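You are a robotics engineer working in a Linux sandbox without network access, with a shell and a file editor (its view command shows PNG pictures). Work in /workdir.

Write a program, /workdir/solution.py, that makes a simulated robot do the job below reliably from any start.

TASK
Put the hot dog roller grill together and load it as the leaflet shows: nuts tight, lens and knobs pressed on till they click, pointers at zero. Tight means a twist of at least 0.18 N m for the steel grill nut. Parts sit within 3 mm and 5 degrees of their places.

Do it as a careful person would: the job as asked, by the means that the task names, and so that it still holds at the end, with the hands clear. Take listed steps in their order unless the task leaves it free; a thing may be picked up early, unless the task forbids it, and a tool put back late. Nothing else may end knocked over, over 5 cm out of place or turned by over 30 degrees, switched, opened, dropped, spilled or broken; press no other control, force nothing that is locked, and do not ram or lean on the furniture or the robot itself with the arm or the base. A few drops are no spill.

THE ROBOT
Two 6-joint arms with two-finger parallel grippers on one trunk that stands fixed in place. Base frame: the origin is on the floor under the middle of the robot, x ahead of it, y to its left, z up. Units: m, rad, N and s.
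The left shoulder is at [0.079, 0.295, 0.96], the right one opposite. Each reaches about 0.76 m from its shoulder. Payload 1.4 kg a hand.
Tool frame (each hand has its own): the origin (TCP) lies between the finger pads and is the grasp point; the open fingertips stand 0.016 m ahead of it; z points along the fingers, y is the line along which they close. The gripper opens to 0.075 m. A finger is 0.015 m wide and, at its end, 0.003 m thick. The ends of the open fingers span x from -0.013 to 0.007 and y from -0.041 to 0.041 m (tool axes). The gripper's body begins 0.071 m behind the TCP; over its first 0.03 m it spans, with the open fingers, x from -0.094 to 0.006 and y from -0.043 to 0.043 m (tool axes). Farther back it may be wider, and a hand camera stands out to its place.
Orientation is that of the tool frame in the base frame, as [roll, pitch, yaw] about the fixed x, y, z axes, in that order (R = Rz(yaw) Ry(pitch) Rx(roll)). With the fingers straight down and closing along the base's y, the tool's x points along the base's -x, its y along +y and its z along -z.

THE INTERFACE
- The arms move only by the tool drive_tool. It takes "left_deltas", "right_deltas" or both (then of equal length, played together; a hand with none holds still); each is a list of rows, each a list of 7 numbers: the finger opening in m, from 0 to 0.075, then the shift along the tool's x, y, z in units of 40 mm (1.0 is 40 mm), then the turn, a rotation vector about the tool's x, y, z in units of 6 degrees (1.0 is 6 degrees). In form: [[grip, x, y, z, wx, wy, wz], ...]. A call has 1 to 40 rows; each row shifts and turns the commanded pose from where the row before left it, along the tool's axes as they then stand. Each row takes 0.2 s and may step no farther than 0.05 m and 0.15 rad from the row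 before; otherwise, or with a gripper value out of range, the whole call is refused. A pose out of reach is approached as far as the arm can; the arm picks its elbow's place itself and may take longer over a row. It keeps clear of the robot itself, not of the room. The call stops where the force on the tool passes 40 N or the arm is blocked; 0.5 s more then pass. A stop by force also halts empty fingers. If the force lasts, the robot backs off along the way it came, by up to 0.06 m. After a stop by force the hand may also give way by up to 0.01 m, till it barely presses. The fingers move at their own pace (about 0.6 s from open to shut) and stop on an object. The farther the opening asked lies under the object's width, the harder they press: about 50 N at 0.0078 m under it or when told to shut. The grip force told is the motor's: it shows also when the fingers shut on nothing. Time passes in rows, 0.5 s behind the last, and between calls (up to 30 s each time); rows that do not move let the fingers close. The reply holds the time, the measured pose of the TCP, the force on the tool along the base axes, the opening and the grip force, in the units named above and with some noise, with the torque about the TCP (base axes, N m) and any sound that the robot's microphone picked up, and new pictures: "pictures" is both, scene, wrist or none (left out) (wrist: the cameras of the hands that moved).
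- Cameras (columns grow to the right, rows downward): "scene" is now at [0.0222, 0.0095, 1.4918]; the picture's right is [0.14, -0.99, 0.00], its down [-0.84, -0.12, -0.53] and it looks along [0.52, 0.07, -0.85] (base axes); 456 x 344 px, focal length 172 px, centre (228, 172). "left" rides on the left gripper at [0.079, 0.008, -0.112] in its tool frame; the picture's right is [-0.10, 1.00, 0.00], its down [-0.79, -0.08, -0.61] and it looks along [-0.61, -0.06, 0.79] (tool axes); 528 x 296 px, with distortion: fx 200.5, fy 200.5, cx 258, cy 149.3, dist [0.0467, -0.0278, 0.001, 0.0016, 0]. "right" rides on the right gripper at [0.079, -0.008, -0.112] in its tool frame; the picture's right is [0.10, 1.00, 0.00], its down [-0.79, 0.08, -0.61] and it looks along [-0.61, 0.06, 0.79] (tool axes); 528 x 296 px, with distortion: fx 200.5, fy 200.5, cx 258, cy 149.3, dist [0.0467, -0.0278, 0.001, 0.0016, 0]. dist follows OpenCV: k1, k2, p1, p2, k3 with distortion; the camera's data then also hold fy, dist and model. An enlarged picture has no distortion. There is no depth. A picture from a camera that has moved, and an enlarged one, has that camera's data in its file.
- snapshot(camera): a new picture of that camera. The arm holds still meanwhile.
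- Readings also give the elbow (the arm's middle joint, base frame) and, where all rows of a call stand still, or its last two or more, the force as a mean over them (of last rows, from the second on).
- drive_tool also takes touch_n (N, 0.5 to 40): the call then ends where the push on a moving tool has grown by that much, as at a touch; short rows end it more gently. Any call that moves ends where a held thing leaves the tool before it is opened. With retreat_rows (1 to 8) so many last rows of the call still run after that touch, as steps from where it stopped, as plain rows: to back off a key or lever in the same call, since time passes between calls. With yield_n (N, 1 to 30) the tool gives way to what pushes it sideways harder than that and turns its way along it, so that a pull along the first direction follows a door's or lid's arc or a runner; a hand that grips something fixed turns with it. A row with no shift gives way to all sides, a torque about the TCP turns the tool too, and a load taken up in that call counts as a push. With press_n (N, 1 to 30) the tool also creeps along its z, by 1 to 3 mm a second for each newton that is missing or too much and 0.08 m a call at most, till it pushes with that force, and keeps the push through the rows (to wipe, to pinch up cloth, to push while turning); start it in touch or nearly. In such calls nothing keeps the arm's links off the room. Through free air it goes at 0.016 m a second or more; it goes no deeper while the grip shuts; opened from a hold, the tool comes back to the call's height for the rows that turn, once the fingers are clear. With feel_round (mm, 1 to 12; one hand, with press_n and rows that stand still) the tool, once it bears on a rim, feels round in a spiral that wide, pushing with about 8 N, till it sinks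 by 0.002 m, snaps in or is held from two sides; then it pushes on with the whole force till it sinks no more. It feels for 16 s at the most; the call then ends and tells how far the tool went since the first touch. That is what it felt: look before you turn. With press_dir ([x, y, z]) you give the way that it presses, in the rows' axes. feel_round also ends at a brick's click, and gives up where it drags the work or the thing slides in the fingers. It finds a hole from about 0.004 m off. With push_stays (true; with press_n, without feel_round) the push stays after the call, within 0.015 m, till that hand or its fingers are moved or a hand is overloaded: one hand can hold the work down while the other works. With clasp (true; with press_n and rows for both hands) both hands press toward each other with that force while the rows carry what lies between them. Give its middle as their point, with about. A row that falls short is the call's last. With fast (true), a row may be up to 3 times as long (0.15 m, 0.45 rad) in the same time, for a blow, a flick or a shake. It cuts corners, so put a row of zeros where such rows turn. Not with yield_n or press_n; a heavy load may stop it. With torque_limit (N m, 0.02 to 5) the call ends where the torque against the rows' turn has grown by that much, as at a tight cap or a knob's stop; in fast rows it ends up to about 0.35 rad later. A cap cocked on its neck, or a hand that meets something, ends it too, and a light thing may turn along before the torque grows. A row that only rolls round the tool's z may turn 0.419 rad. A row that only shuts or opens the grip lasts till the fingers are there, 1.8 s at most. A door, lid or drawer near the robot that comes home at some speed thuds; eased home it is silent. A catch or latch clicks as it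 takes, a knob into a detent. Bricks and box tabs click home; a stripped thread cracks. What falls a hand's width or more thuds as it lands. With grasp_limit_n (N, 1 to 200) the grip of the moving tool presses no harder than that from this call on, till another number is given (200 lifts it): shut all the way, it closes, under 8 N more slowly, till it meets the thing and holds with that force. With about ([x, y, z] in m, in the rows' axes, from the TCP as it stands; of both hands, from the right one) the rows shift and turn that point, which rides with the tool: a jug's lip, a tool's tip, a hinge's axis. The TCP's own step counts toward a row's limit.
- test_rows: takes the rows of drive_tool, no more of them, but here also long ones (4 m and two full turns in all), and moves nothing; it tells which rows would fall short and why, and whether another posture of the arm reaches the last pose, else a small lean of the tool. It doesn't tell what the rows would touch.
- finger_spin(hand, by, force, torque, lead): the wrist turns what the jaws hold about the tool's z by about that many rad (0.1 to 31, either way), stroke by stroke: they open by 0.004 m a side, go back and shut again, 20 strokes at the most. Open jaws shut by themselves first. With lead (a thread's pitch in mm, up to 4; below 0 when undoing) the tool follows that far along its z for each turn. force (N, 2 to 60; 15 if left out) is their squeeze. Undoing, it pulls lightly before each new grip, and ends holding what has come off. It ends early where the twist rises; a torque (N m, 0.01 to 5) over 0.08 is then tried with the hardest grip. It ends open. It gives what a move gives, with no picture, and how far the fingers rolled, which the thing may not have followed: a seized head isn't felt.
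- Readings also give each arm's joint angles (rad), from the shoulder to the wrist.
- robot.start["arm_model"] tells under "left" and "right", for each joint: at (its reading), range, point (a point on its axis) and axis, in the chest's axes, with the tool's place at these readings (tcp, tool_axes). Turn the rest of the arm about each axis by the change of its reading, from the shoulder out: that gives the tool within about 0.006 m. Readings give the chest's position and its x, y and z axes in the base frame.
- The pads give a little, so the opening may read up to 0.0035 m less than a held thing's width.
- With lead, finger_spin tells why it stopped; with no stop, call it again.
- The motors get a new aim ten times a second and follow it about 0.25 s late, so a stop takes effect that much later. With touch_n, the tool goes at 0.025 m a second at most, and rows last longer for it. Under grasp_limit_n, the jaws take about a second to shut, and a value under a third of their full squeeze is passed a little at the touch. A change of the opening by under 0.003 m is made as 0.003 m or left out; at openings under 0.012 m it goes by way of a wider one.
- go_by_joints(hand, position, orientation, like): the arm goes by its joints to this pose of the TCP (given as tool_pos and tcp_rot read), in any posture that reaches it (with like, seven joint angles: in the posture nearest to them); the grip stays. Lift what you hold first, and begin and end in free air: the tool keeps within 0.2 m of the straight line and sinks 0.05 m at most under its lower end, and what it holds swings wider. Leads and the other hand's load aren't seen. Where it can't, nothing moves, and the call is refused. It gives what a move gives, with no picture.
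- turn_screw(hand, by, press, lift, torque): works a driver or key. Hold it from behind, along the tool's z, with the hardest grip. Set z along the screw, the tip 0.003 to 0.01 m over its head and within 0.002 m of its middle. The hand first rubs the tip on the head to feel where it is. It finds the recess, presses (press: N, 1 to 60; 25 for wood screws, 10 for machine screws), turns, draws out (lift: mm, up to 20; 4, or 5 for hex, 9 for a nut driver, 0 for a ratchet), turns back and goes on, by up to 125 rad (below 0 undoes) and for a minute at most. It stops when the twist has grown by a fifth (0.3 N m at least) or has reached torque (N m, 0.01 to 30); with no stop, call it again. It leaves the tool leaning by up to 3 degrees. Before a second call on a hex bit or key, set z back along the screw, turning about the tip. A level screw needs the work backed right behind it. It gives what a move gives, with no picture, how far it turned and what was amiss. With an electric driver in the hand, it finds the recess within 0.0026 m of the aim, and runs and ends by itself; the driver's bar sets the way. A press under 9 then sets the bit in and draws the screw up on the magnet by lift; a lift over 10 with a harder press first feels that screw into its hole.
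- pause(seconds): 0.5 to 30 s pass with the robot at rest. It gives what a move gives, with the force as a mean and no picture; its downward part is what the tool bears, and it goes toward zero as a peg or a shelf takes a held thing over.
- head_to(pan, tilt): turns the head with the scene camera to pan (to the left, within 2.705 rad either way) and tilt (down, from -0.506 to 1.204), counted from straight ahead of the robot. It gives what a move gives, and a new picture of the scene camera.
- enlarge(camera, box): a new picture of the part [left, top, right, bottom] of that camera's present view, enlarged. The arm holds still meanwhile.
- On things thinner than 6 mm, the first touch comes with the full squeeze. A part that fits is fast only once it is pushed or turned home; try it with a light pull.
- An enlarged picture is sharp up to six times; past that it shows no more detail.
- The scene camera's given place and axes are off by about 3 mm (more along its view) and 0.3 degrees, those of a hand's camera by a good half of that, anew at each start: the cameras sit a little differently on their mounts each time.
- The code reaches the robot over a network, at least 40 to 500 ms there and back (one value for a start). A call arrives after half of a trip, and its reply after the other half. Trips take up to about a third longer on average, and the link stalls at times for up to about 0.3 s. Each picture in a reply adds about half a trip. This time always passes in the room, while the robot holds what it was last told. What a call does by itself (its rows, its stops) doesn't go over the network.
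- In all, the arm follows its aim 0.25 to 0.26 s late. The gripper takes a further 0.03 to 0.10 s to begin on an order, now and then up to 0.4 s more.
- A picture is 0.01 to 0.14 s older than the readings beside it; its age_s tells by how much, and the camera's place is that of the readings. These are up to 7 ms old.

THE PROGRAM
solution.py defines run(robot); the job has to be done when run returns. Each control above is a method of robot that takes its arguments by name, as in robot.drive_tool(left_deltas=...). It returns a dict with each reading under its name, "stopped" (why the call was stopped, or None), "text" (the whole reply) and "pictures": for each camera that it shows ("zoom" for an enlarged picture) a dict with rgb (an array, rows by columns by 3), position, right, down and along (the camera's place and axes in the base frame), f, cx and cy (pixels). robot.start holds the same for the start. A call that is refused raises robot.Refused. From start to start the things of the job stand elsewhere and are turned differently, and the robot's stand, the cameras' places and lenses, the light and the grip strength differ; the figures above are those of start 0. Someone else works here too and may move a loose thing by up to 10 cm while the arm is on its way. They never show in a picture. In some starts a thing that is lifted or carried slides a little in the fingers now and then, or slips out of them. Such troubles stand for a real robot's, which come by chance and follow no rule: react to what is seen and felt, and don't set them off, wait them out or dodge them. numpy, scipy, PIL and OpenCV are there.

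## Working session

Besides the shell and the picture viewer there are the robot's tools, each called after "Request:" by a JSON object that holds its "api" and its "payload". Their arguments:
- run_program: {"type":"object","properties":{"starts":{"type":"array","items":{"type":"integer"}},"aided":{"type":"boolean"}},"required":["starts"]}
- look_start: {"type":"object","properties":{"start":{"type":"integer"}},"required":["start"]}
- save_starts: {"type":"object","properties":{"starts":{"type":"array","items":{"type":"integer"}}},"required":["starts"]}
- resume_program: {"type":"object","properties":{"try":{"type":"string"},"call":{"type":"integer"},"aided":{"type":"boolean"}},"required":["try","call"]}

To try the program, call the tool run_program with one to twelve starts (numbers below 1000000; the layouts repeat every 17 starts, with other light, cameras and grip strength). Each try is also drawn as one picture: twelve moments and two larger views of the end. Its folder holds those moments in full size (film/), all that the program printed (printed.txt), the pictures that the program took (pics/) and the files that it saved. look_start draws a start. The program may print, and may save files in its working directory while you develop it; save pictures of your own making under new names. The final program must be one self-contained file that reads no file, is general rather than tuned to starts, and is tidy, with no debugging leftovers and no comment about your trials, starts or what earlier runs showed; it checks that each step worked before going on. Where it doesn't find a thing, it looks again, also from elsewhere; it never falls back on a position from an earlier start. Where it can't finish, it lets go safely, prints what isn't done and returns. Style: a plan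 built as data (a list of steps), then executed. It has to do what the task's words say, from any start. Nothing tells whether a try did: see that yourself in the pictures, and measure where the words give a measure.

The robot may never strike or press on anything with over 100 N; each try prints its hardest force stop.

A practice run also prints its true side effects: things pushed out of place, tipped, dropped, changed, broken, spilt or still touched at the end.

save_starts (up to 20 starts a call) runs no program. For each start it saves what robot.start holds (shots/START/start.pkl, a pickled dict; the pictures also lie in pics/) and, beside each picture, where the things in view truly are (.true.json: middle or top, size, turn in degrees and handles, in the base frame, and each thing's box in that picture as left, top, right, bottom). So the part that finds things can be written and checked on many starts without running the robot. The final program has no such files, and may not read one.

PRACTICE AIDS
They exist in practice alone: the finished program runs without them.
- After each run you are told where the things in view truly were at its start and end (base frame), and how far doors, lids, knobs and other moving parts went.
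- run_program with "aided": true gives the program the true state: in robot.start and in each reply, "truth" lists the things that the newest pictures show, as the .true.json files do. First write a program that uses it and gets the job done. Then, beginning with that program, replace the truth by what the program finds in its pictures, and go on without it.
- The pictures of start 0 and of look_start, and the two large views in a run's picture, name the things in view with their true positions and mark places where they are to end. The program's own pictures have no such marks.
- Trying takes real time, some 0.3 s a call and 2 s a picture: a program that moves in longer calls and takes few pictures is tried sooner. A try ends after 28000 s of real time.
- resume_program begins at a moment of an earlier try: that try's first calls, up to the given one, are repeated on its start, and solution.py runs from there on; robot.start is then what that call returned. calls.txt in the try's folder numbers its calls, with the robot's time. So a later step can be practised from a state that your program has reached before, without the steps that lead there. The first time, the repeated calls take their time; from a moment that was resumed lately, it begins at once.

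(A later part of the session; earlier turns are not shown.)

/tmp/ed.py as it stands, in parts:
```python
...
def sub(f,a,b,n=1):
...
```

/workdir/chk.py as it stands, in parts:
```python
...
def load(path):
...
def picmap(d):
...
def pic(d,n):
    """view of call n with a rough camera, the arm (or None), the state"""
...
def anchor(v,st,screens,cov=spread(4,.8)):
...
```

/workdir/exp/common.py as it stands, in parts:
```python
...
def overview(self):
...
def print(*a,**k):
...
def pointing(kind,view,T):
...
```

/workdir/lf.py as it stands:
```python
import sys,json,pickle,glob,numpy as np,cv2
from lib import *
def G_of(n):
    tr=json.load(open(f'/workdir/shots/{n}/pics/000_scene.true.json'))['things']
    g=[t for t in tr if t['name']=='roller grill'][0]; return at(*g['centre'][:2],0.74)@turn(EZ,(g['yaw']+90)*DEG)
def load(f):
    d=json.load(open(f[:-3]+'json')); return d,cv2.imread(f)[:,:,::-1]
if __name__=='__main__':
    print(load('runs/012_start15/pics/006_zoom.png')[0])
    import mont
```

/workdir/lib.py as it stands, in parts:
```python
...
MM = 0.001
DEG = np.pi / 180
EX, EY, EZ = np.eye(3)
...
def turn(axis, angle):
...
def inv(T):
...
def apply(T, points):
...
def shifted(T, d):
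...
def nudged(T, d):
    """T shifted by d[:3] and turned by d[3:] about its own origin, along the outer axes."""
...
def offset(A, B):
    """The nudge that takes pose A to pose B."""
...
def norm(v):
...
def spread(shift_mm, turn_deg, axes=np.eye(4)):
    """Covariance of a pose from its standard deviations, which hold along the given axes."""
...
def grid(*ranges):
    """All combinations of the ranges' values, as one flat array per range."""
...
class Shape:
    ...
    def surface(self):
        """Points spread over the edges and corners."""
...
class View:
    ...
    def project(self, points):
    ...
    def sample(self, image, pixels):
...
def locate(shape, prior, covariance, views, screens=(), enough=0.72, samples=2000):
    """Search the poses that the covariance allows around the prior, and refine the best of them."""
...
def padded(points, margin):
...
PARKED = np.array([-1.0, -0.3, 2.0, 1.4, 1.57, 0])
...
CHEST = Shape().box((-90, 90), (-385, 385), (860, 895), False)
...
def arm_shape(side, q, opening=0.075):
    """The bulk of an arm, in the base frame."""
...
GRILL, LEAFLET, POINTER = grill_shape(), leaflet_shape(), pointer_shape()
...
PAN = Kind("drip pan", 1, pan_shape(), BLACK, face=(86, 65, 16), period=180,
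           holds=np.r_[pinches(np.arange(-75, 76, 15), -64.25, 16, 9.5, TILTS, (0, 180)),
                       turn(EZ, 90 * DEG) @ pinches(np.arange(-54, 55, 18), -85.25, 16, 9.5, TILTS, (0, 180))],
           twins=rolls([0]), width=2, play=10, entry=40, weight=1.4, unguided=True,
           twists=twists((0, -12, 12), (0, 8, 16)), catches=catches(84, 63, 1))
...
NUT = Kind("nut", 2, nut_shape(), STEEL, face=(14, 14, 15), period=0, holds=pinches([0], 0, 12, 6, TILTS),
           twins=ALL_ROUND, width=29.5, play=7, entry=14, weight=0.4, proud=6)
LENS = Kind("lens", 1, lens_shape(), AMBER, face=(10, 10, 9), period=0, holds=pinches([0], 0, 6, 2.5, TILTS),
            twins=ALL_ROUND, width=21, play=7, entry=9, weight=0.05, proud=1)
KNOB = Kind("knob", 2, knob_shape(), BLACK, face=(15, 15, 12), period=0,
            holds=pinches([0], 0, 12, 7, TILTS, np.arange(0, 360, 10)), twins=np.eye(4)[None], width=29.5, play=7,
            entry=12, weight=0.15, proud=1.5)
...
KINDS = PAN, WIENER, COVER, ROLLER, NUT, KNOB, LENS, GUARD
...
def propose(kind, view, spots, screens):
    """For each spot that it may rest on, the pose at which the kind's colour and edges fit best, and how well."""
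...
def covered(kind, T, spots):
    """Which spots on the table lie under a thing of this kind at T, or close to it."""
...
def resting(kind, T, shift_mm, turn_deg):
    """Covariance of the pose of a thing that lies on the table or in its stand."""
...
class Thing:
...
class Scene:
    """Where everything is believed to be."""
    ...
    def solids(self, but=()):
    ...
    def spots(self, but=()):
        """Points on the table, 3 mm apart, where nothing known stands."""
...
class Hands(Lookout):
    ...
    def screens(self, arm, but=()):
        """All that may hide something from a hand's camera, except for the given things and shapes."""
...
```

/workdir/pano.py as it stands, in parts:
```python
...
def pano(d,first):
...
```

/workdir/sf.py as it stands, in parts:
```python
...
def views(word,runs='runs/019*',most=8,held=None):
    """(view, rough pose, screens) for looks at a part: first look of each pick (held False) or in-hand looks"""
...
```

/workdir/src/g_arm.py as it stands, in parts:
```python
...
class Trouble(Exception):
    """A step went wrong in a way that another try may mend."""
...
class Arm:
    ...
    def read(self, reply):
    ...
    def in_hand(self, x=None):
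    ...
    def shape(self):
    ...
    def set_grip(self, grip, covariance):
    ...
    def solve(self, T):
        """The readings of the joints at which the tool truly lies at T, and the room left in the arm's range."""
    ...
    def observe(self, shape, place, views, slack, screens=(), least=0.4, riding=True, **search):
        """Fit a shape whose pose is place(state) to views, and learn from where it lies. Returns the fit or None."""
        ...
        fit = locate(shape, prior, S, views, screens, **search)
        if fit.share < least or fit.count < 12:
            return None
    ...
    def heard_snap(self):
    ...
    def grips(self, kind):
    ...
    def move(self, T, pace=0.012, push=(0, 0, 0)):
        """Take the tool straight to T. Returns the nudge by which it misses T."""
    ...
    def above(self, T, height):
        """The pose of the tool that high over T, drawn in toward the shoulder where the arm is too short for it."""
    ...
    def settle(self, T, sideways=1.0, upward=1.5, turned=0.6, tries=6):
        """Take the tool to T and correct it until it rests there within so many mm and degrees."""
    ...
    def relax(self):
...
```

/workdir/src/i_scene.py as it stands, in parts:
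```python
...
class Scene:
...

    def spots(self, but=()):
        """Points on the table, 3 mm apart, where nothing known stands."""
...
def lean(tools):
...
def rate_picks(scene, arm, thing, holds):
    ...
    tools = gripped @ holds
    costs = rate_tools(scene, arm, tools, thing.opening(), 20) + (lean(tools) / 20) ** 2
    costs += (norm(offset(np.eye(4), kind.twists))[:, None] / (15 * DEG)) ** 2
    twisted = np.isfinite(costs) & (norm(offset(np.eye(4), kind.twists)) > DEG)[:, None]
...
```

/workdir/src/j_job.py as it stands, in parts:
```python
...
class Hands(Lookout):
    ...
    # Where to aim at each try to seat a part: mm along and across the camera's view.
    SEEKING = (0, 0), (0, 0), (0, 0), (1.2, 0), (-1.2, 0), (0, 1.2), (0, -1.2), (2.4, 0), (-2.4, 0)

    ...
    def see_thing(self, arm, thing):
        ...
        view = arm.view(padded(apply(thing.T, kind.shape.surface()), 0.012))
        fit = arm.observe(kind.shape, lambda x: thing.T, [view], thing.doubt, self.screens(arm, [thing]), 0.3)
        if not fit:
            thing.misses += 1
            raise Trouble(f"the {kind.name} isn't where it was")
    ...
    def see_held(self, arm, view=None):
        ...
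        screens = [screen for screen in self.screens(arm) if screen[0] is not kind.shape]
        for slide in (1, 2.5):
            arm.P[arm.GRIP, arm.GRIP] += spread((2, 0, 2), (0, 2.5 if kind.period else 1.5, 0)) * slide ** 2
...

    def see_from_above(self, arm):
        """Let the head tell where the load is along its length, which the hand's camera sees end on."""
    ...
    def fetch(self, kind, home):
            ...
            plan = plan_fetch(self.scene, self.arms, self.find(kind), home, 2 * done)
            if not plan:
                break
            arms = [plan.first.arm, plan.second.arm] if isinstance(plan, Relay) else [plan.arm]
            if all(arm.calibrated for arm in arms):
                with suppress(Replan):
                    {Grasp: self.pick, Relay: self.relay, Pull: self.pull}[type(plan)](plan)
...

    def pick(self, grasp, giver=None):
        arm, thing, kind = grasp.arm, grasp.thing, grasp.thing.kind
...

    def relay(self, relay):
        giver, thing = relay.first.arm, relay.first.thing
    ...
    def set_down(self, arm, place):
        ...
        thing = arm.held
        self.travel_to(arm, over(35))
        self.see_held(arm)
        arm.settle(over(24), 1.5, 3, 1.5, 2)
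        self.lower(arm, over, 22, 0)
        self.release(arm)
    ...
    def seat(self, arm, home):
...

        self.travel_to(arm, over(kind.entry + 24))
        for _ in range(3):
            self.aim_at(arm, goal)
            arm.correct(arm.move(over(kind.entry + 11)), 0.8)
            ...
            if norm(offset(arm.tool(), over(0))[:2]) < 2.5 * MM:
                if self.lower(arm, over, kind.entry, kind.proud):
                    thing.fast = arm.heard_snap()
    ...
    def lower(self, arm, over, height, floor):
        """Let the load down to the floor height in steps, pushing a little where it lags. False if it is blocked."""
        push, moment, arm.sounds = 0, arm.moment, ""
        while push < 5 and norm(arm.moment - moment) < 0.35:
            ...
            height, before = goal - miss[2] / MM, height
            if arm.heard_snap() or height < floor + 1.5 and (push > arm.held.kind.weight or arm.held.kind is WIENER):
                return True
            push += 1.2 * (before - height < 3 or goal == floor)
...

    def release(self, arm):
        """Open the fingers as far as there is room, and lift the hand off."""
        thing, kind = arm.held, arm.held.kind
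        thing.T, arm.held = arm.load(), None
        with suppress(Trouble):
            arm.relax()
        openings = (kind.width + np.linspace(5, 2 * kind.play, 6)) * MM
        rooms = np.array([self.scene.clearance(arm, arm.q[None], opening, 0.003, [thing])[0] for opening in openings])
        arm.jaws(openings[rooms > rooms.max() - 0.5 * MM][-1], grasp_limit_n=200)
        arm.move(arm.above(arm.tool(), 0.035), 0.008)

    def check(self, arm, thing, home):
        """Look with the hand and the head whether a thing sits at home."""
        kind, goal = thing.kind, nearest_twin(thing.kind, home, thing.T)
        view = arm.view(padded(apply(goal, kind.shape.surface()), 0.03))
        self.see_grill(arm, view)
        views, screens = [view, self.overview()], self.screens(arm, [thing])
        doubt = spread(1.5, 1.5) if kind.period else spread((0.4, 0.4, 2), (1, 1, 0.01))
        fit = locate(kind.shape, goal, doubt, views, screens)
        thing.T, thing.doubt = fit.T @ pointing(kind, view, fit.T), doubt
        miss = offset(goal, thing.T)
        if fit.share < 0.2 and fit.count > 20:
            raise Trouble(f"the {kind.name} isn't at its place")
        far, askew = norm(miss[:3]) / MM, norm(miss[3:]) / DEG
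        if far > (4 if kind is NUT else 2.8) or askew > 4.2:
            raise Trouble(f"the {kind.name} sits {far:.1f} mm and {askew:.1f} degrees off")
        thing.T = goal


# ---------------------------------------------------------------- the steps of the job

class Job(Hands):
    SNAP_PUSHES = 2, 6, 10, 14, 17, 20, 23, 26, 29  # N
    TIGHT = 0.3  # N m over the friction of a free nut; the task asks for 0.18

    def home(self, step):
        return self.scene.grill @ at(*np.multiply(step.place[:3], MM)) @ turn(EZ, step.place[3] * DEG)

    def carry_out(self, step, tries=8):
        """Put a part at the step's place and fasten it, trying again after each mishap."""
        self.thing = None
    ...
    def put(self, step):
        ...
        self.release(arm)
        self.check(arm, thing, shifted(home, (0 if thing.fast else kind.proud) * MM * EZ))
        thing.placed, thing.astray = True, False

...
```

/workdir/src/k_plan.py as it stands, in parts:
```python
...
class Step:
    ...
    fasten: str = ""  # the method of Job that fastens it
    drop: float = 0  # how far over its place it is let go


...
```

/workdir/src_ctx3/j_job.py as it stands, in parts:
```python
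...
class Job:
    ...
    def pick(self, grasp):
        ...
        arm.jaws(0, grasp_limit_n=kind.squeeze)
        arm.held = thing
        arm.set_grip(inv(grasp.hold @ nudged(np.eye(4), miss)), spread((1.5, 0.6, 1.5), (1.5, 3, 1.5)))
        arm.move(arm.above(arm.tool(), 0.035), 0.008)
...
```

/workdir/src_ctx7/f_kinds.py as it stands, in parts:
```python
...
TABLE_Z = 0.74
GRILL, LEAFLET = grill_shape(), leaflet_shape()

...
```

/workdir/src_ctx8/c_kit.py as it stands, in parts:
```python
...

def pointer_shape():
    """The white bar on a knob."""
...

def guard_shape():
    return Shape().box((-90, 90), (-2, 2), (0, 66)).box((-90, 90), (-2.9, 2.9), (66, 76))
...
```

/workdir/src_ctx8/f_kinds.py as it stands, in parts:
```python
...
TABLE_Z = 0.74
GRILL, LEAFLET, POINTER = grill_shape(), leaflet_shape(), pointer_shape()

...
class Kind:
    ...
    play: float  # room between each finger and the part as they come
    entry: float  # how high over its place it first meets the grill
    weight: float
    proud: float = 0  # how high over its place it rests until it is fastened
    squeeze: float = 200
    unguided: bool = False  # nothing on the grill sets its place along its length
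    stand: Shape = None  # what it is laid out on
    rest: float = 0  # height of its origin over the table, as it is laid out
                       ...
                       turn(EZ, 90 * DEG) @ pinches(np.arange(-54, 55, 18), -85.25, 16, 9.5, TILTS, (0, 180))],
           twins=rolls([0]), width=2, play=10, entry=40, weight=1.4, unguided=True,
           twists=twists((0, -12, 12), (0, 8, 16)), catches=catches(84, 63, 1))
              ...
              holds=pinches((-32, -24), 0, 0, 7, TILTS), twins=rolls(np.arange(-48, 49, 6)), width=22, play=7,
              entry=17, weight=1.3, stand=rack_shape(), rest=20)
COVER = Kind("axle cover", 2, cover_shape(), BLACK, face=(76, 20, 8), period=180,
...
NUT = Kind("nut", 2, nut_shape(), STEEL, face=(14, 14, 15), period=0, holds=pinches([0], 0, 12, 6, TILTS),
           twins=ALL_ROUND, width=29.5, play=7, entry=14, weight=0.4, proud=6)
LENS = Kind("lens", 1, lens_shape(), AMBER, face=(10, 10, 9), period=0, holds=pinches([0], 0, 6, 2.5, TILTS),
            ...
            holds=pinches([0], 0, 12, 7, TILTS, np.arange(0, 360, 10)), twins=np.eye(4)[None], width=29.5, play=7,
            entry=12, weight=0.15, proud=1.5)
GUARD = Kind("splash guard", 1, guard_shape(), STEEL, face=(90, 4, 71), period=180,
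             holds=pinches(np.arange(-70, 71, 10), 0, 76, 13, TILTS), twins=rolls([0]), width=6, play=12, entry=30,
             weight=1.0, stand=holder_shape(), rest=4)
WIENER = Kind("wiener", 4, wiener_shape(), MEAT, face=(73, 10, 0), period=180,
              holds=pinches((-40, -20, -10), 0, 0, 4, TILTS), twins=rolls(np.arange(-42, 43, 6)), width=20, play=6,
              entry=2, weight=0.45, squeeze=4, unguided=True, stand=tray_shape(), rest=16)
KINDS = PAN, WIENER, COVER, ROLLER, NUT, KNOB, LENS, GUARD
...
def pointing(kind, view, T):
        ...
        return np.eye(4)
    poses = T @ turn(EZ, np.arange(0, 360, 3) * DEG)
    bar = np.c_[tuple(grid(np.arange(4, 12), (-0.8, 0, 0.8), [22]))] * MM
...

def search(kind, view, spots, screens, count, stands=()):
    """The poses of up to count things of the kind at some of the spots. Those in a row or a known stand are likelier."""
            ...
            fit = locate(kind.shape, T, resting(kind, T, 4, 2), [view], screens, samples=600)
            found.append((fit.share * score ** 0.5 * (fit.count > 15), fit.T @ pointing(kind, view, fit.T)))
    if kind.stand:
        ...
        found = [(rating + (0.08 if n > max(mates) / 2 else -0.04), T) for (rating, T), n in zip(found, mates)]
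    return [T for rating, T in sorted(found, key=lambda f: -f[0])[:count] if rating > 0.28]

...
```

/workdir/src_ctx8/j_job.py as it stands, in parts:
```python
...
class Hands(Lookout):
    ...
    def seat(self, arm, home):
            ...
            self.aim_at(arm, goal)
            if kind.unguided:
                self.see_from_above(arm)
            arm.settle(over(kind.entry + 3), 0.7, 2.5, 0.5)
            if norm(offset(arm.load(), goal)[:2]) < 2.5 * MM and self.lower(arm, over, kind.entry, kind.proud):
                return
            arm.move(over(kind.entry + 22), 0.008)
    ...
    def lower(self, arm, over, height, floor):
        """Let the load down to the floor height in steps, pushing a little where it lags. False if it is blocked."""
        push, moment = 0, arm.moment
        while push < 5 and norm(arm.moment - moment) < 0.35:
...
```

View /workdir/v/a.png

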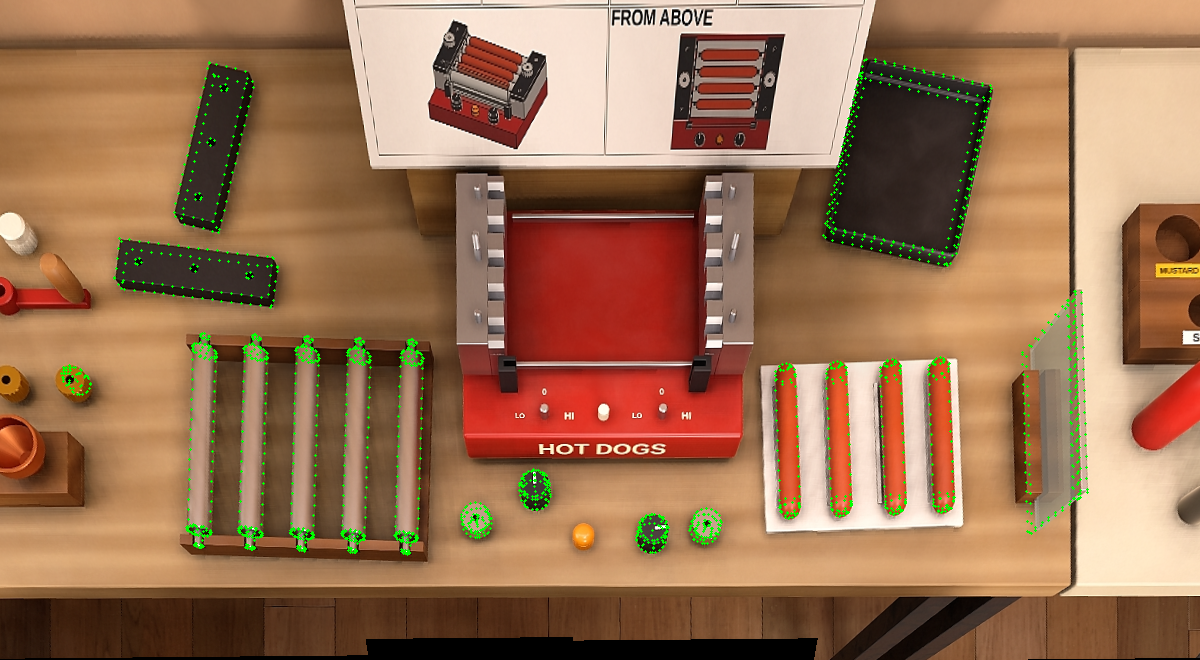

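```bash
cd /workdir; cat pano.py | head -30; cat > t2.py <<'EOF'
from pano import *
import pickle,os
for d in sys.argv[1:]:
    st,v=pano('runs/'+d,3); sc=Scene(st['grill'],st['leaflet']); scr=[(s,T,.002) for s,T in sc.solids()[:2]]+[(s,np.eye(4),.008) for s in (CHEST,arm_shape('left',PARKED),arm_shape('right',PARKED))]
    K={k.name:k for k in KINDS}; sc.things=[Thing(K[a],T,None) for a,T,*_ in st['things'] if a not in('lens','nut','knob')]
    for kind in (NUT,KNOB,LENS):
        poses,scores=propose(kind,v,sc.spots(),scr); out=[]
        for _ in range(kind.count+3):
            if np.any(scores>0.2):
                T,score=poses[scores.argmax()],scores.max(); scores[covered(kind,T,poses[:,:3,3])]=0
                fit=locate(kind.shape,T,resting(kind,T,4,2),[v],scr,samples=600); out.append(f'{np.round(rel(st["grill"],fit.T)[:2]).astype(int)} sc{score:.2f} sh{fit.share:.2f} ={fit.share*score**.5:.2f}')
        print(d[4:],kind.name,' | '.join(out))
EOF
sed -i '1a from chk import rel' t2.py; python3 t2.py 020_start20 020_start22 020_start25 020_start29 019_start17 019_start23
```

```text
from lf import *
def logs(d):
    f=open(d+'/log.pkl','rb'); L=[]
    try:
        while True: L.append(pickle.load(f))
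    except EOFError: return L
def pano(d,first):
    st=pickle.load(open(sorted(glob.glob(d+'/state_*pan.pkl'))[0],'rb')); V=[]
    for f in sorted(glob.glob(d+'/pics/*_zoom.png'))[first:first+8]:
        p,im=load(f); p['rgb']=im; V.append(View(p,camera_pose(p)@st['fix']))
    return st,stitch(V,st['leaflet'],(-.42,.24),(-.6,.6))
if __name__=='__main__':
    ims=[]
    for d in sys.argv[1:]:
        st,v=pano('runs/'+d,3); im=v.rgb[:,:,::-1].copy(); K={k.name:k for k in KINDS}
        for n,T,*_ in st['things']:
            for u,w in v.project(apply(T,K[n].shape.surface())): cv2.circle(im,(int(u),int(w)),1,(0,255,0),-1)
        ims.append(im)
    cv2.imwrite('v/a.png',np.vstack(ims))
start20 nut [-176 -103] sc0.63 sh0.75 =0.60 | [-170  123] sc0.61 sh0.77 =0.60 | [-151 -444] sc0.25 sh0.19 =0.10 | [-165 -259] sc0.22 sh0.17 =0.08 | [  -2 -440] sc0.21 sh0.17 =0.08
start20 knob [-183  -50] sc0.57 sh0.71 =0.54 | [-139   65] sc0.55 sh0.71 =0.53
start20 lens [-183   18] sc0.74 sh0.90 =0.78 | [-27 521] sc0.52 sh0.48 =0.34
start22 nut [-179  141] sc0.69 sh0.68 =0.57 | [-205 -151] sc0.64 sh0.67 =0.54 | [  -2 -141] sc0.26 sh0.00 =0.00 | [  62 -476] sc0.21 sh0.21 =0.09
start22 knob [-178   63] sc0.57 sh0.73 =0.55 | [-152  -63] sc0.52 sh0.74 =0.53
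start22 lens [-28 520] sc0.58 sh0.43 =0.33 | [-180   10] sc0.57 sh0.89 =0.67 | [ 66 525] sc0.23 sh0.19 =0.09
start25 nut [-174 -134] sc0.66 sh0.79 =0.64 | [-164  121] sc0.64 sh0.76 =0.61 | [ 115 -109] sc0.24 sh0.00 =0.00 | [136 109] sc0.22 sh0.00 =0.00 | [-131 -274] sc0.21 sh0.19 =0.09
start25 knob [-150  -72] sc0.58 sh0.75 =0.57 | [-164   11] sc0.56 sh0.72 =0.54
start25 lens [  6 509] sc0.51 sh0.44 =0.31 | [-194  -40] sc0.43 sh0.94 =0.62
start29 nut [-160 -112] sc0.64 sh0.77 =0.61 | [-185  113] sc0.62 sh0.76 =0.60 | [ -47 -220] sc0.24 sh0.18 =0.09 | [-120 -212] sc0.23 sh0.16 =0.08 | [ -78 -215] sc0.23 sh0.23 =0.11
start29 knob [-190  -41] sc0.59 sh0.72 =0.55 | [-180   54] sc0.56 sh0.70 =0.52
start29 lens [-33 520] sc0.54 sh0.31 =0.23 | [-141  -68] sc0.31 sh0.91 =0.51
start17 nut [-145  123] sc0.62 sh0.70 =0.55 | [-174  -44] sc0.61 sh0.67 =0.52 | [ -42 -215] sc0.22 sh0.20 =0.09 | [ -42 -268] sc0.22 sh0.22 =0.10 | [-171 -213] sc0.20 sh0.17 =0.08
start17 knob [-206 -108] sc0.63 sh0.74 =0.58 | [-202   51] sc0.59 sh0.71 =0.55
start17 lens [-159    1] sc0.68 sh0.87 =0.72 | [-33 526] sc0.53 sh0.44 =0.32
start23 nut [-164 -116] sc0.63 sh0.72 =0.57 | [-125  168] sc0.61 sh0.73 =0.57 | [ -42 -215] sc0.23 sh0.27 =0.13 | [-172 -263] sc0.21 sh0.18 =0.08 | [-118 -433] sc0.21 sh0.22 =0.10
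start23 knob [-176  -59] sc0.63 sh0.75 =0.59 | [-210   17] sc0.59 sh0.69 =0.53
start23 lens [-157   12] sc0.64 sh0.90 =0.72 | [-33 526] sc0.52 sh0.41 =0.30
```

```bash
cd /workdir; awk '/STEP right axle/,/#268/' runs/020_start20/trace.txt | cut -c1-170 | head -24;  awk '/^#660 /,/^#672/' runs/020_start22/trace.txt | cut -c1-170
```

```text
#256 == STEP right axle cover t 446 cpu 56
#256 >> relay axle cover left->right cost 17.0 to [-167.2 -26.5 180.0] yaw -90.0
#256 >> pick axle cover left cost 18.1 hold [-41 0 21] tilt 30 lean 0 [45.7 324.3 -0.1] yaw 82.6
#257  swing l q [-8 68 39 60 62 -72] miss [-0.5 -1.3 2.6 -0.2 -0.0 -0.2] t 460
#258 SEE l cover ok share 0.81 n 226 off [9.3 1.2 2.8 -0.4 -0.6 -0.3] sd [0.14 0.25 0.23 0.14 0.27 0.11] tool [-2.2 0.2 -2.5 0.2 0.5 -0.0] 0.4s
#259   mv l way [9 1 -20] miss [0.5 -2.4 2.1 -0.3 -0.0 -0.2] lead [0 0 0] F [3.7 1.3 0.5] M [0.01 0.00 0.01] w 72.1
#260   mv l way [1 -2 -18] miss [0.2 -1.1 -4.0 -0.0 0.0 0.0] lead [0 -2 1] F [-0.3 -0.7 0.9] M [0.00 -0.01 0.02] w 72.1
#261   mv l way [0 -1 -4] miss [-1.0 -1.1 -2.1 -0.1 0.3 0.0] lead [1 -2 -1] F [0.3 -0.5 -0.1] M [0.01 0.03 0.00] w 72.1
#262   mv l way [-1 -1 -2] miss [2.2 -0.2 5.8 0.0 -0.5 -0.0] lead [-0 -3 -3] F [1.4 0.3 0.9] M [0.04 0.05 0.01] w 72.1
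#263   mv l way [2 -0 6] miss [-2.7 -1.0 -3.9 -0.1 0.5 0.0] lead [1 -3 1] F [1.7 0.0 0.4] M [0.02 0.01 0.01] w 72.1
#264  jaws l 0.0 -> 0.0 f 34 moved [2.9 -2.4 1.9 -0.4 -0.6 -0.1] F [1.6 -0.1 2.2]
#264 !! right axle cover: the fingers missed the axle cover
#264 >> recover {'keep_hold': True}
#266  jaws l 0.0 -> 0.0 f 34 moved [0.0 0.0 -0.3 0.0 -0.0 0.0] F [-2.1 -0.1 0.6]
#267   mv l way [-1 -0 35] miss [5.8 0.5 7.8 0.2 -1.6 0.1] lead [0 0 0] F [-3.0 -0.7 -0.8] M [0.02 0.04 -0.02] w 0.0
#268 OVER share 0.66 n 560 off [0.4 -0.0 -0.4 0.0 -0.2 0.0]
#660 SEE r knob ok share 0.73 n 99 off [0.1 -0.4 -0.6 -0.1 -0.0 -0.0] sd [0.15 0.38 0.48 0.41 0.29 1.51] tool [0.0 0.0 -0.0 0.0 -0.0 -0.0] 0.3s
#660   pointing 0.5
#660 SEE r grill ok share 0.79 n 252 off [-0.9 1.3 -1.1 0.1 0.1 0.1] sd [0.10 0.21 0.28 0.11 0.08 0.08] tool [0.8 -0.8 0.8 -0.1 -0.1 -0.1] 0.1s
#661   mv r way [-4 1 -20] miss [-2.0 0.4 -6.9 0.4 0.5 -0.6] lead [0 0 0] F [-0.2 0.1 -0.2] M [0.03 0.00 -0.03] w 28.4
#662   mv r way [-2 0 -13] miss [-0.2 -0.4 -2.0 0.2 -0.0 0.1] lead [-2 0 -6] F [0.4 -0.3 0.0] M [-0.03 0.02 0.04] w 28.4
#663 SEE r knob ok share 0.72 n 109 off [-0.0 -0.0 -0.2 0.2 0.1 0.0] sd [0.12 0.33 0.42 0.35 0.26 1.51] tool [-0.0 -0.0 -0.0 -0.0 0.0 0.0] 0.3s
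#663   pointing -3.2
#663 SEE r grill ok share 0.69 n 233 off [0.1 -0.2 -0.1 -0.1 -0.0 0.0] sd [0.14 0.20 0.24 0.11 0.08 0.10] tool [-0.1 0.1 0.1 0.1 0.0 -0.0] 0.4s
#664   mv r way [-0 -0 -4] miss [1.5 -1.5 -0.3 -0.3 -0.4 0.3] lead [-2 0 -6] F [-1.9 -0.7 -0.8] M [0.03 -0.02 -0.01] w 28.4
#665   mv r way [1 -2 -0] miss [0.2 -0.8 0.1 -0.1 -0.2 0.3] lead [-1 -1 -6] F [-0.6 0.3 0.4] M [0.06 0.01 0.00] w 28.4
#666   mv r way [0 -1 0] miss [0.4 -0.6 -0.1 -0.1 -0.1 -0.2] lead [-0 -1 -6] F [0.0 0.6 -1.2] M [-0.01 0.02 0.02] w 28.4
#667   mv r way [0 -1 -0] miss [-0.3 -0.3 0.1 -0.0 0.1 -0.2] lead [-0 -2 -6] F [0.1 -0.7 0.9] M [0.03 0.00 0.00] w 28.4
#668   mv r way [-0 -0 -10] miss [-2.4 0.6 -6.0 -0.1 0.6 -0.3] lead [-0 -2 -6] F [-0.2 -1.9 6.2] M [-0.04 0.06 0.03] w 28.4 push [0.0 0.0 0.0]
#669   mv r way [-2 1 -7] miss [-2.3 0.9 -6.5 -0.0 0.6 -0.3] lead [-0 -2 -6] F [-0.5 -0.4 9.0] M [-0.06 0.11 0.00] w 28.4 push [-0.0 -0.0 -1.2]
#670   mv r way [-2 1 -7] miss [-2.2 0.9 -7.0 -0.0 0.6 -0.3] lead [-0 -2 -6] F [-0.9 0.0 7.5] M [-0.02 0.11 -0.02] w 28.4 push [-0.0 -0.0 -2.4]
#671   mv r way [-2 1 -7] miss [-2.5 1.1 -6.8 -0.0 0.6 -0.3] lead [-0 -2 -6] F [-0.9 -1.3 9.7] M [-0.03 0.11 0.03] w 28.4 push [-0.0 -0.0 -3.6]
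#672   mv r way [-3 1 -7] miss [-2.4 1.4 -6.8 0.1 0.6 -0.3] lead [-0 -2 -6] F [-0.8 -1.2 11.2] M [-0.04 0.08 0.03] w 28.4 push [-0.0 -0.0 -4.8]
```

```bash
cd /workdir; cat > t1.py <<'EOF'
from chk import *
import collections
R=collections.defaultdict(list)
for d in sorted(glob.glob('runs/020*')+glob.glob('runs/019*')):
    n=max(picmap(d)); v,_,st=pic(d,n); G=st['grill']; placed=[(K[a],T) for a,T,_,p,_ in st['things'] if p]
    anchor(v,st,[(k.shape,T,MM) for k,T in placed],spread(2,.3))
    for k,T in placed:
        if k is PAN: continue
        f=locate(k.shape,T,resting(k,T,2.5,1.5),[v],[(GRILL,G,.5*MM)]+[(j.shape,S_,.5*MM) for j,S_ in placed if S_ is not T])
        R[k.name].append((f.share,f.count,*(offset(T,f.T)*U)[[0,1,5]]))
for k,r in R.items():
    r=np.array(r); print(k,len(r),'share',np.sort(r[:,0])[[0,1,2,len(r)//2]],'n',np.median(r[:,1]),'mean',r[:,2:].mean(0),'sd',r[:,2:].std(0),'max',np.abs(r[:,2:]).max(0))
R.clear(); print('at check, head only')
for f in sorted(glob.glob('runs/020*/chk_*.pkl')+glob.glob('runs/019*/chk_*.pkl')):
    c=load(f)
    if c.kind.period:
        fit=locate(c.kind.shape,c.prior,resting(c.kind,c.prior,2.5,1.5),c.views[1:],c.screens[1:])
        if fit.count>25: R[c.kind.name].append((fit.share,fit.count,*(offset(c.prior,fit.T)*U)[[0,1,5]]))
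for k,r in R.items():
    r=np.array(r); print(k,len(r),'share',np.sort(r[:,0])[[0,1,len(r)//2]],'n',np.median(r[:,1]),'mean',r[:,2:].mean(0),'sd',r[:,2:].std(0),'max',np.abs(r[:,2:]).max(0))
EOF
python3 t1.py
```

```text
wiener 20 share [0.5  0.58 0.59 0.89] n 49.5 mean [-0.39 -0.72 -0.03] sd [0.95 1.3  0.17] max [1.83 3.   0.54]
axle cover 16 share [0.31 0.59 0.61 0.7 ] n 111.5 mean [-1.02 -0.37  0.16] sd [0.73 1.24 0.27] max [1.94 4.74 0.9 ]
roller 40 share [0.   0.   0.3  0.61] n 78.5 mean [ 0.3  -0.07 -0.09] sd [1.5  0.54 0.32] max [4.81 1.23 1.29]
nut 16 share [0.51 0.57 0.62 0.67] n 43.0 mean [ 0.07 -0.01  0.  ] sd [0.46 0.39 0.  ] max [0.91 0.76 0.  ]
knob 14 share [0.65 0.71 0.72 0.74] n 61.5 mean [-0.44 -0.01 -0.  ] sd [0.43 0.23 0.  ] max [1.4  0.51 0.  ]
lens 7 share [0.96 0.97 0.97 0.97] n 12.0 mean [0.18 0.03 0.  ] sd [0.33 0.36 0.  ] max [0.84 0.79 0.  ]
splash guard 6 share [0.75 0.78 0.8  0.81] n 204.0 mean [-0.71  0.03  0.1 ] sd [1.49 0.38 0.07] max [3.36 0.84 0.23]
at check, head only
drip pan 7 share [0.83 0.84 0.84] n 67.0 mean [-0.73  1.11  0.03] sd [0.53 0.88 0.25] max [1.69 1.94 0.42]
roller 28 share [0.46 0.53 0.65] n 51.5 mean [0.44 0.08 0.14] sd [1.49 0.48 0.61] max [5.63 1.01 1.79]
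splash guard 7 share [0.64 0.71 0.73] n 166.0 mean [0.59 0.21 0.02] sd [1.27 0.65 0.14] max [3.38 1.7  0.25]
wiener 12 share [0.43 0.62 0.78] n 35.0 mean [ 0.1   0.36 -0.12] sd [1.15 0.76 0.22] max [2.05 1.97 0.51]
axle cover 4 share [0.3  0.42 0.46] n 43.0 mean [-0.22  0.06  0.14] sd [0.36 2.   0.15] max [0.53 3.12 0.29]
```

```bash
cd /workdir; cat > t1.py <<'EOF'
import sys,re; sys.path.insert(0,'/tmp')
from ed import sub
def between(f,a,b,new):
    p='/workdir/src/'+f; s=open(p).read(); i=s.index(a); j=s.index(b,i); open(p,'w').write(s[:i]+new+s[j:])
# kit / kinds
between('c_kit.py','def pointer_shape','def guard_shape','')
sub('f_kinds.py','GRILL, LEAFLET, POINTER = grill_shape(), leaflet_shape(), pointer_shape()','GRILL, LEAFLET = grill_shape(), leaflet_shape()')
between('f_kinds.py','    poses = T @ turn(EZ, np.arange(0, 360, 3) * DEG)','def search','''    angles = np.arange(360) * DEG
    bar = np.c_[tuple(grid(np.arange(5, 11.6, 0.5), (-0.8, 0, 0.8), [22.1]))] * MM
    bright = view.sample(view.image[..., 0], view.project(apply(T @ turn(EZ, angles), bar))).mean(axis=1)
    if bright.max() < np.median(bright) + 45:
        return np.eye(4)
    weights = (2 * bright - bright.max() - np.median(bright)).clip(0) * (np.cos(angles - angles[bright.argmax()]) > 0.9)
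    return turn(EZ, np.angle(weights @ np.exp(1j * angles)))


''')
sub('f_kinds.py','(fit.count > 15)','(fit.count > 8)')
sub('f_kinds.py','if rating > 0.28]','if rating > (0.28 if kind.period else 0.38)]')
sub('f_kinds.py','''    entry: float  # how high over its place it first meets the grill
''','''    entry: float  # how high over its place it first meets the grill; 0 if it is let go over its place
''')
sub('f_kinds.py','''    squeeze: float = 200
''','''    squeeze: float = 200
    plain: float = 0.52  # the least share of its edges that a picture of it shows
''')
sub('f_kinds.py','entry=17, weight=1.3,','entry=17, weight=1.3, plain=0.36,')
sub('f_kinds.py','weight=1.0, stand','weight=1.0, plain=0.36, stand')
sub('f_kinds.py','weight=1.4, unguided','weight=1.4, plain=0.46, unguided')
sub('f_kinds.py','weight=0.4, proud=6','weight=0.4, proud=6, plain=0.42')
sub('f_kinds.py','weight=0.15, proud=1.5','weight=0.15, proud=1.5, plain=0.45')
sub('f_kinds.py','entry=2, weight=0.45','entry=0, weight=0.45')
sub('k_plan.py','drop=8','drop=5')
sub('k_plan.py','    drop: float = 0  # how far over its place it is let go\n','    drop: float = 0  # how far over its place it is aimed at\n')
sub('g_arm.py','fit.count < 12','fit.count < 8')
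# scene
sub('i_scene.py','''    costs = rate_tools(scene, arm, tools, thing.opening(), 20) + (lean(tools) / 20) ** 2
''','''    costs = rate_tools(scene, arm, tools, thing.opening(), 20, brushing=10 if thing.astray else np.inf)
    costs += (lean(tools) / 20) ** 2
''')
sub('i_scene.py','''    def spots(self, but=()):''','''    def opening_for(self, arm, q, thing):
        """The widest of the openings at which the fingers around a thing have the most room."""
        openings = (thing.kind.width + np.linspace(5, 2 * thing.kind.play, 6)) * MM
        rooms = np.array([self.clearance(arm, q[None], opening, 0.003, [thing])[0] for opening in openings])
        return openings[rooms > rooms.max() - 0.5 * MM][-1]

    def spots(self, but=()):''')
# job
sub('j_job.py','(0, 0), (0, 0), (0, 0), (1.2','(0, 0), (0, 0), (1.2')
sub('j_job.py','''        fit = arm.observe(kind.shape, lambda x: thing.T, [view], thing.doubt, self.screens(arm, [thing]), 0.3)
''','''        fit = arm.observe(kind.shape, lambda x: thing.T, [view], thing.doubt, self.screens(arm, [thing]),
                          kind.plain - 0.05 * thing.misses)
''')
between('j_job.py','        for slide in (1, 2.5):','    def see_from_above','''        for slide in (1, 2.5, 7):
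            arm.P[arm.GRIP, arm.GRIP] += spread((2, 0, 2), (0, 2.5 if kind.period else 1.5, 0)) * slide ** 2
            if arm.observe(kind.shape, arm.load, [view], spread(0.05, 0.03), screens, kind.plain, enough=0.9):
                arm.grip = arm.grip @ pointing(kind, view, arm.load())
                return
        arm.set_grip(arm.in_hand(), spread(2, 2))
        raise Trouble(f"the {kind.name} doesn't show in the fingers as it should")

''')
sub('j_job.py','''            if not plan:
                break
''','''            if not plan:
                self.thing = self.scene.loose(kind)[0]
                self.thing.misses += 2
                break
''')
between('j_job.py','    def pick(self, grasp, giver=None):','    def relay(self','''    def take_hold(self, grasp):
        """Shut the fingers on a thing where it lies."""
        arm, thing, kind = grasp.arm, grasp.thing, grasp.thing.kind
        opening = self.scene.opening_for(arm, arm.solve(grasp.tool)[0], thing) if thing.astray else thing.opening() * MM
        tool = self.approach(arm, thing, grasp.tool, opening)
        arm.correct(arm.move(arm.above(tool, 0.02)))
        for higher in (0, 0.0025):
            arm.settle(shifted(tool, higher * EZ), 1.5, 1.2, 1.0, 3 if thing.astray else 5)
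            miss = offset(np.eye(4), inv(tool) @ arm.tool()) * (1, 0, 1, 0, 1, 0)
            if norm(miss[:3]) > 0.006 + higher:
                raise Trouble(f"the fingers don't get down to the {kind.name}")
            arm.jaws(0, grasp_limit_n=kind.squeeze)
            if arm.width < (kind.width + 3) * MM:
                break
            arm.jaws(opening)
        if not arm.grips(kind):
            thing.misses += 2
            raise Trouble(f"the fingers missed the {kind.name}")
        arm.held = thing
        arm.set_grip(inv(grasp.hold @ nudged(np.eye(4), miss)), spread((1, 0.6, 1), (1.5, 2, 1.5)))

    def pick(self, grasp, giver=None):
        """Take a thing up from where it lies, or from the other hand."""
        arm, thing = grasp.arm, grasp.thing
        self.take_hold(grasp)
        if giver:
            self.release(giver)
            self.travel(giver, PARKED)
        arm.lead, height = np.zeros(6), 0.035 + thing.astray * thing.kind.entry * MM / 2
        arm.move(arm.above(arm.tool(), height), 0.008)
        thing.astray = thing.fast = False
        self.see_held(arm)

''')
sub('j_job.py','''        self.travel_to(arm, over(35))
        self.see_held(arm)
''','''        self.travel_to(arm, over(35))
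        with suppress(Trouble):
            self.see_held(arm)
''')
sub('j_job.py','if self.lower(arm, over, kind.entry, kind.proud):','if not kind.entry or self.lower(arm, over, kind.entry, kind.proud):')
sub('j_job.py','''        self.travel_to(arm, over(kind.entry + 24))
''','''        self.travel_to(arm, over(kind.entry + 24))
        arm.sounds = ""
''')
sub('j_job.py','push, moment, arm.sounds = 0, arm.moment, ""','push, moment = 0, arm.moment')
sub('j_job.py','''            if arm.heard_snap() or height < floor + 1.5 and (push > arm.held.kind.weight or arm.held.kind is WIENER):
''','''            if arm.heard_snap() or height < floor + 1.5 and push > arm.held.kind.weight:
''')
sub('j_job.py','''        arm.held = thing
        arm.set_grip''','''        arm.held, arm.sounds = thing, ""
        arm.set_grip''')
sub('j_job.py','''        self.travel_to(arm, over(kind.entry + 24))
        arm.sounds = ""
''','''        self.travel_to(arm, over(kind.entry + 24))
''')
between('j_job.py','    def release(self, arm):','# ---------------------------------------------------------------- the steps','''    def release(self, arm):
        """Open the fingers as far as there is room, and lift the hand off."""
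        thing = arm.held
        thing.T, arm.held = arm.load(), None
        with suppress(Trouble):
            arm.relax()
        arm.jaws(self.scene.opening_for(arm, arm.q, thing), grasp_limit_n=200)
        arm.move(arm.above(arm.tool(), 0.035), 0.008)

    # -- seeing whether it sits

    def measure(self, thing, home, views, screens):
        """Find in the views where a thing lies that should be at home. Returns the nudge by which it is off."""
        kind, goal = thing.kind, nearest_twin(thing.kind, home, thing.T)
        seated = spread((1.5, 1.5, 0.7), (0.7, 0.7, 1.5)) if kind.period else spread((0.4, 0.4, 2), (1, 1, 0.01))
        for thing.doubt in (seated + kind.unguided * spread((2.5, 0, 0), 0, home), spread((12, 12, 5), 5)):
            fit = locate(kind.shape, goal, thing.doubt, views, screens)
            if fit.share > kind.plain - 0.05 and fit.count > 10:
                thing.T = fit.T @ pointing(kind, views[0], fit.T)
                return offset(goal, thing.T)
        raise Trouble(f"the {kind.name} isn't at its place")

    def check(self, arm, thing, home):
        """Look with the hand and the head whether a thing sits at home."""
        view = arm.view(padded(apply(home, thing.kind.shape.surface()), 0.03))
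        self.see_grill(arm, view)
        miss = self.measure(thing, home, [view, self.overview()], self.screens(arm, [thing]))
        far, askew = norm(miss[:3]) / MM, norm(miss[3:]) / DEG
        if far > (4 if thing.kind is NUT else 2.8) or askew > 4.2:
            raise Trouble(f"the {thing.kind.name} sits {far:.1f} mm and {askew:.1f} degrees off")
        thing.T = nearest_twin(thing.kind, home, thing.T)

    def centre(self, thing, home):
        """Look with the head at both ends of a thing, and slide it along its length until it sits at home."""
        kind = thing.kind
        for _ in range(4):
            self.clear_view(apply(home, kind.shape.surface()))
            screens = [(shape, T, 0.5 * MM) for shape, T in self.scene.solids([thing])]
            miss = self.measure(thing, home, [self.overview()], screens)
            along = miss[:3] @ home[:3, 0] * home[:3, 0]
            if norm(miss[:3] - along) > 3.5 * MM or norm(miss[3:]) > 4.2 * DEG:
                break
            thing.T = shifted(nearest_twin(kind, home, thing.T), along)
            if norm(along) < 1.8 * MM:
                return
            grasp = least(plan_grasp(self.scene, thing, Choice(arm, kind.holds, rate_holds(kind.holds)))
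                          for arm in self.arms if arm.calibrated)
            if grasp:
                self.take_hold(grasp)
                grasp.arm.settle(shifted(grasp.arm.tool(), -along), 0.6, 2.5, 2)
                self.release(grasp.arm)
        raise Trouble(f"the {kind.name} sits {norm(miss[:3]) / MM:.1f} mm off")


''')
sub('j_job.py','''        self.check(arm, thing, shifted(home, (0 if thing.fast else kind.proud) * MM * EZ))
''','''        if kind.unguided:
            self.centre(thing, home)
        else:
            self.check(arm, thing, shifted(home, (0 if thing.fast else kind.proud) * MM * EZ))
''')
EOF
python3 t1.py; grep -n "check" exp/rec.py exp/common.py | cut -c1-80; grep -n "def lower" -A12 src/j_job.py
```

```text
exp/rec.py:64:def checkpoint(job,name): dump_state(job,f'state_{LOG[0].n+getattr
exp/common.py:25:_check=Job.check
exp/common.py:26:def check(self,arm,thing,home):
exp/common.py:28:    try: return _check(self,arm,thing,home)
exp/common.py:33:            for i,(v,cam) in enumerate(views): overlay(v,thing.
exp/common.py:34:            log(N(),'<< check',thing.kind.name,f'share {fit.sha
exp/common.py:37:Job.check=check
exp/common.py:62:            checkpoint(job,step.name.replace(' ','_')); log(N()
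exp/common.py:70:        job.withdraw(); checkpoint(job,'end'); hsnap(job,'end',
368:    def lower(self, arm, over, height, floor):
369-        """Let the load down to the floor height in steps, pushing a little where it lags. False if it is blocked."""
370-        push, moment = 0, arm.moment
371-        while push < 5 and norm(arm.moment - moment) < 0.35:
372-            goal = max(height - 7, floor)
373-            miss = arm.move(over(goal), 0.003, push=-push * EZ)
374-            height, before = goal - miss[2] / MM, height
375-            if arm.heard_snap() or height < floor + 1.5 and push > arm.held.kind.weight:
376-                return True
377-            push += 1.2 * (before - height < 3 or goal == floor)
378-        return height < floor + 2.5
379-
380-    def release(self, arm):
```

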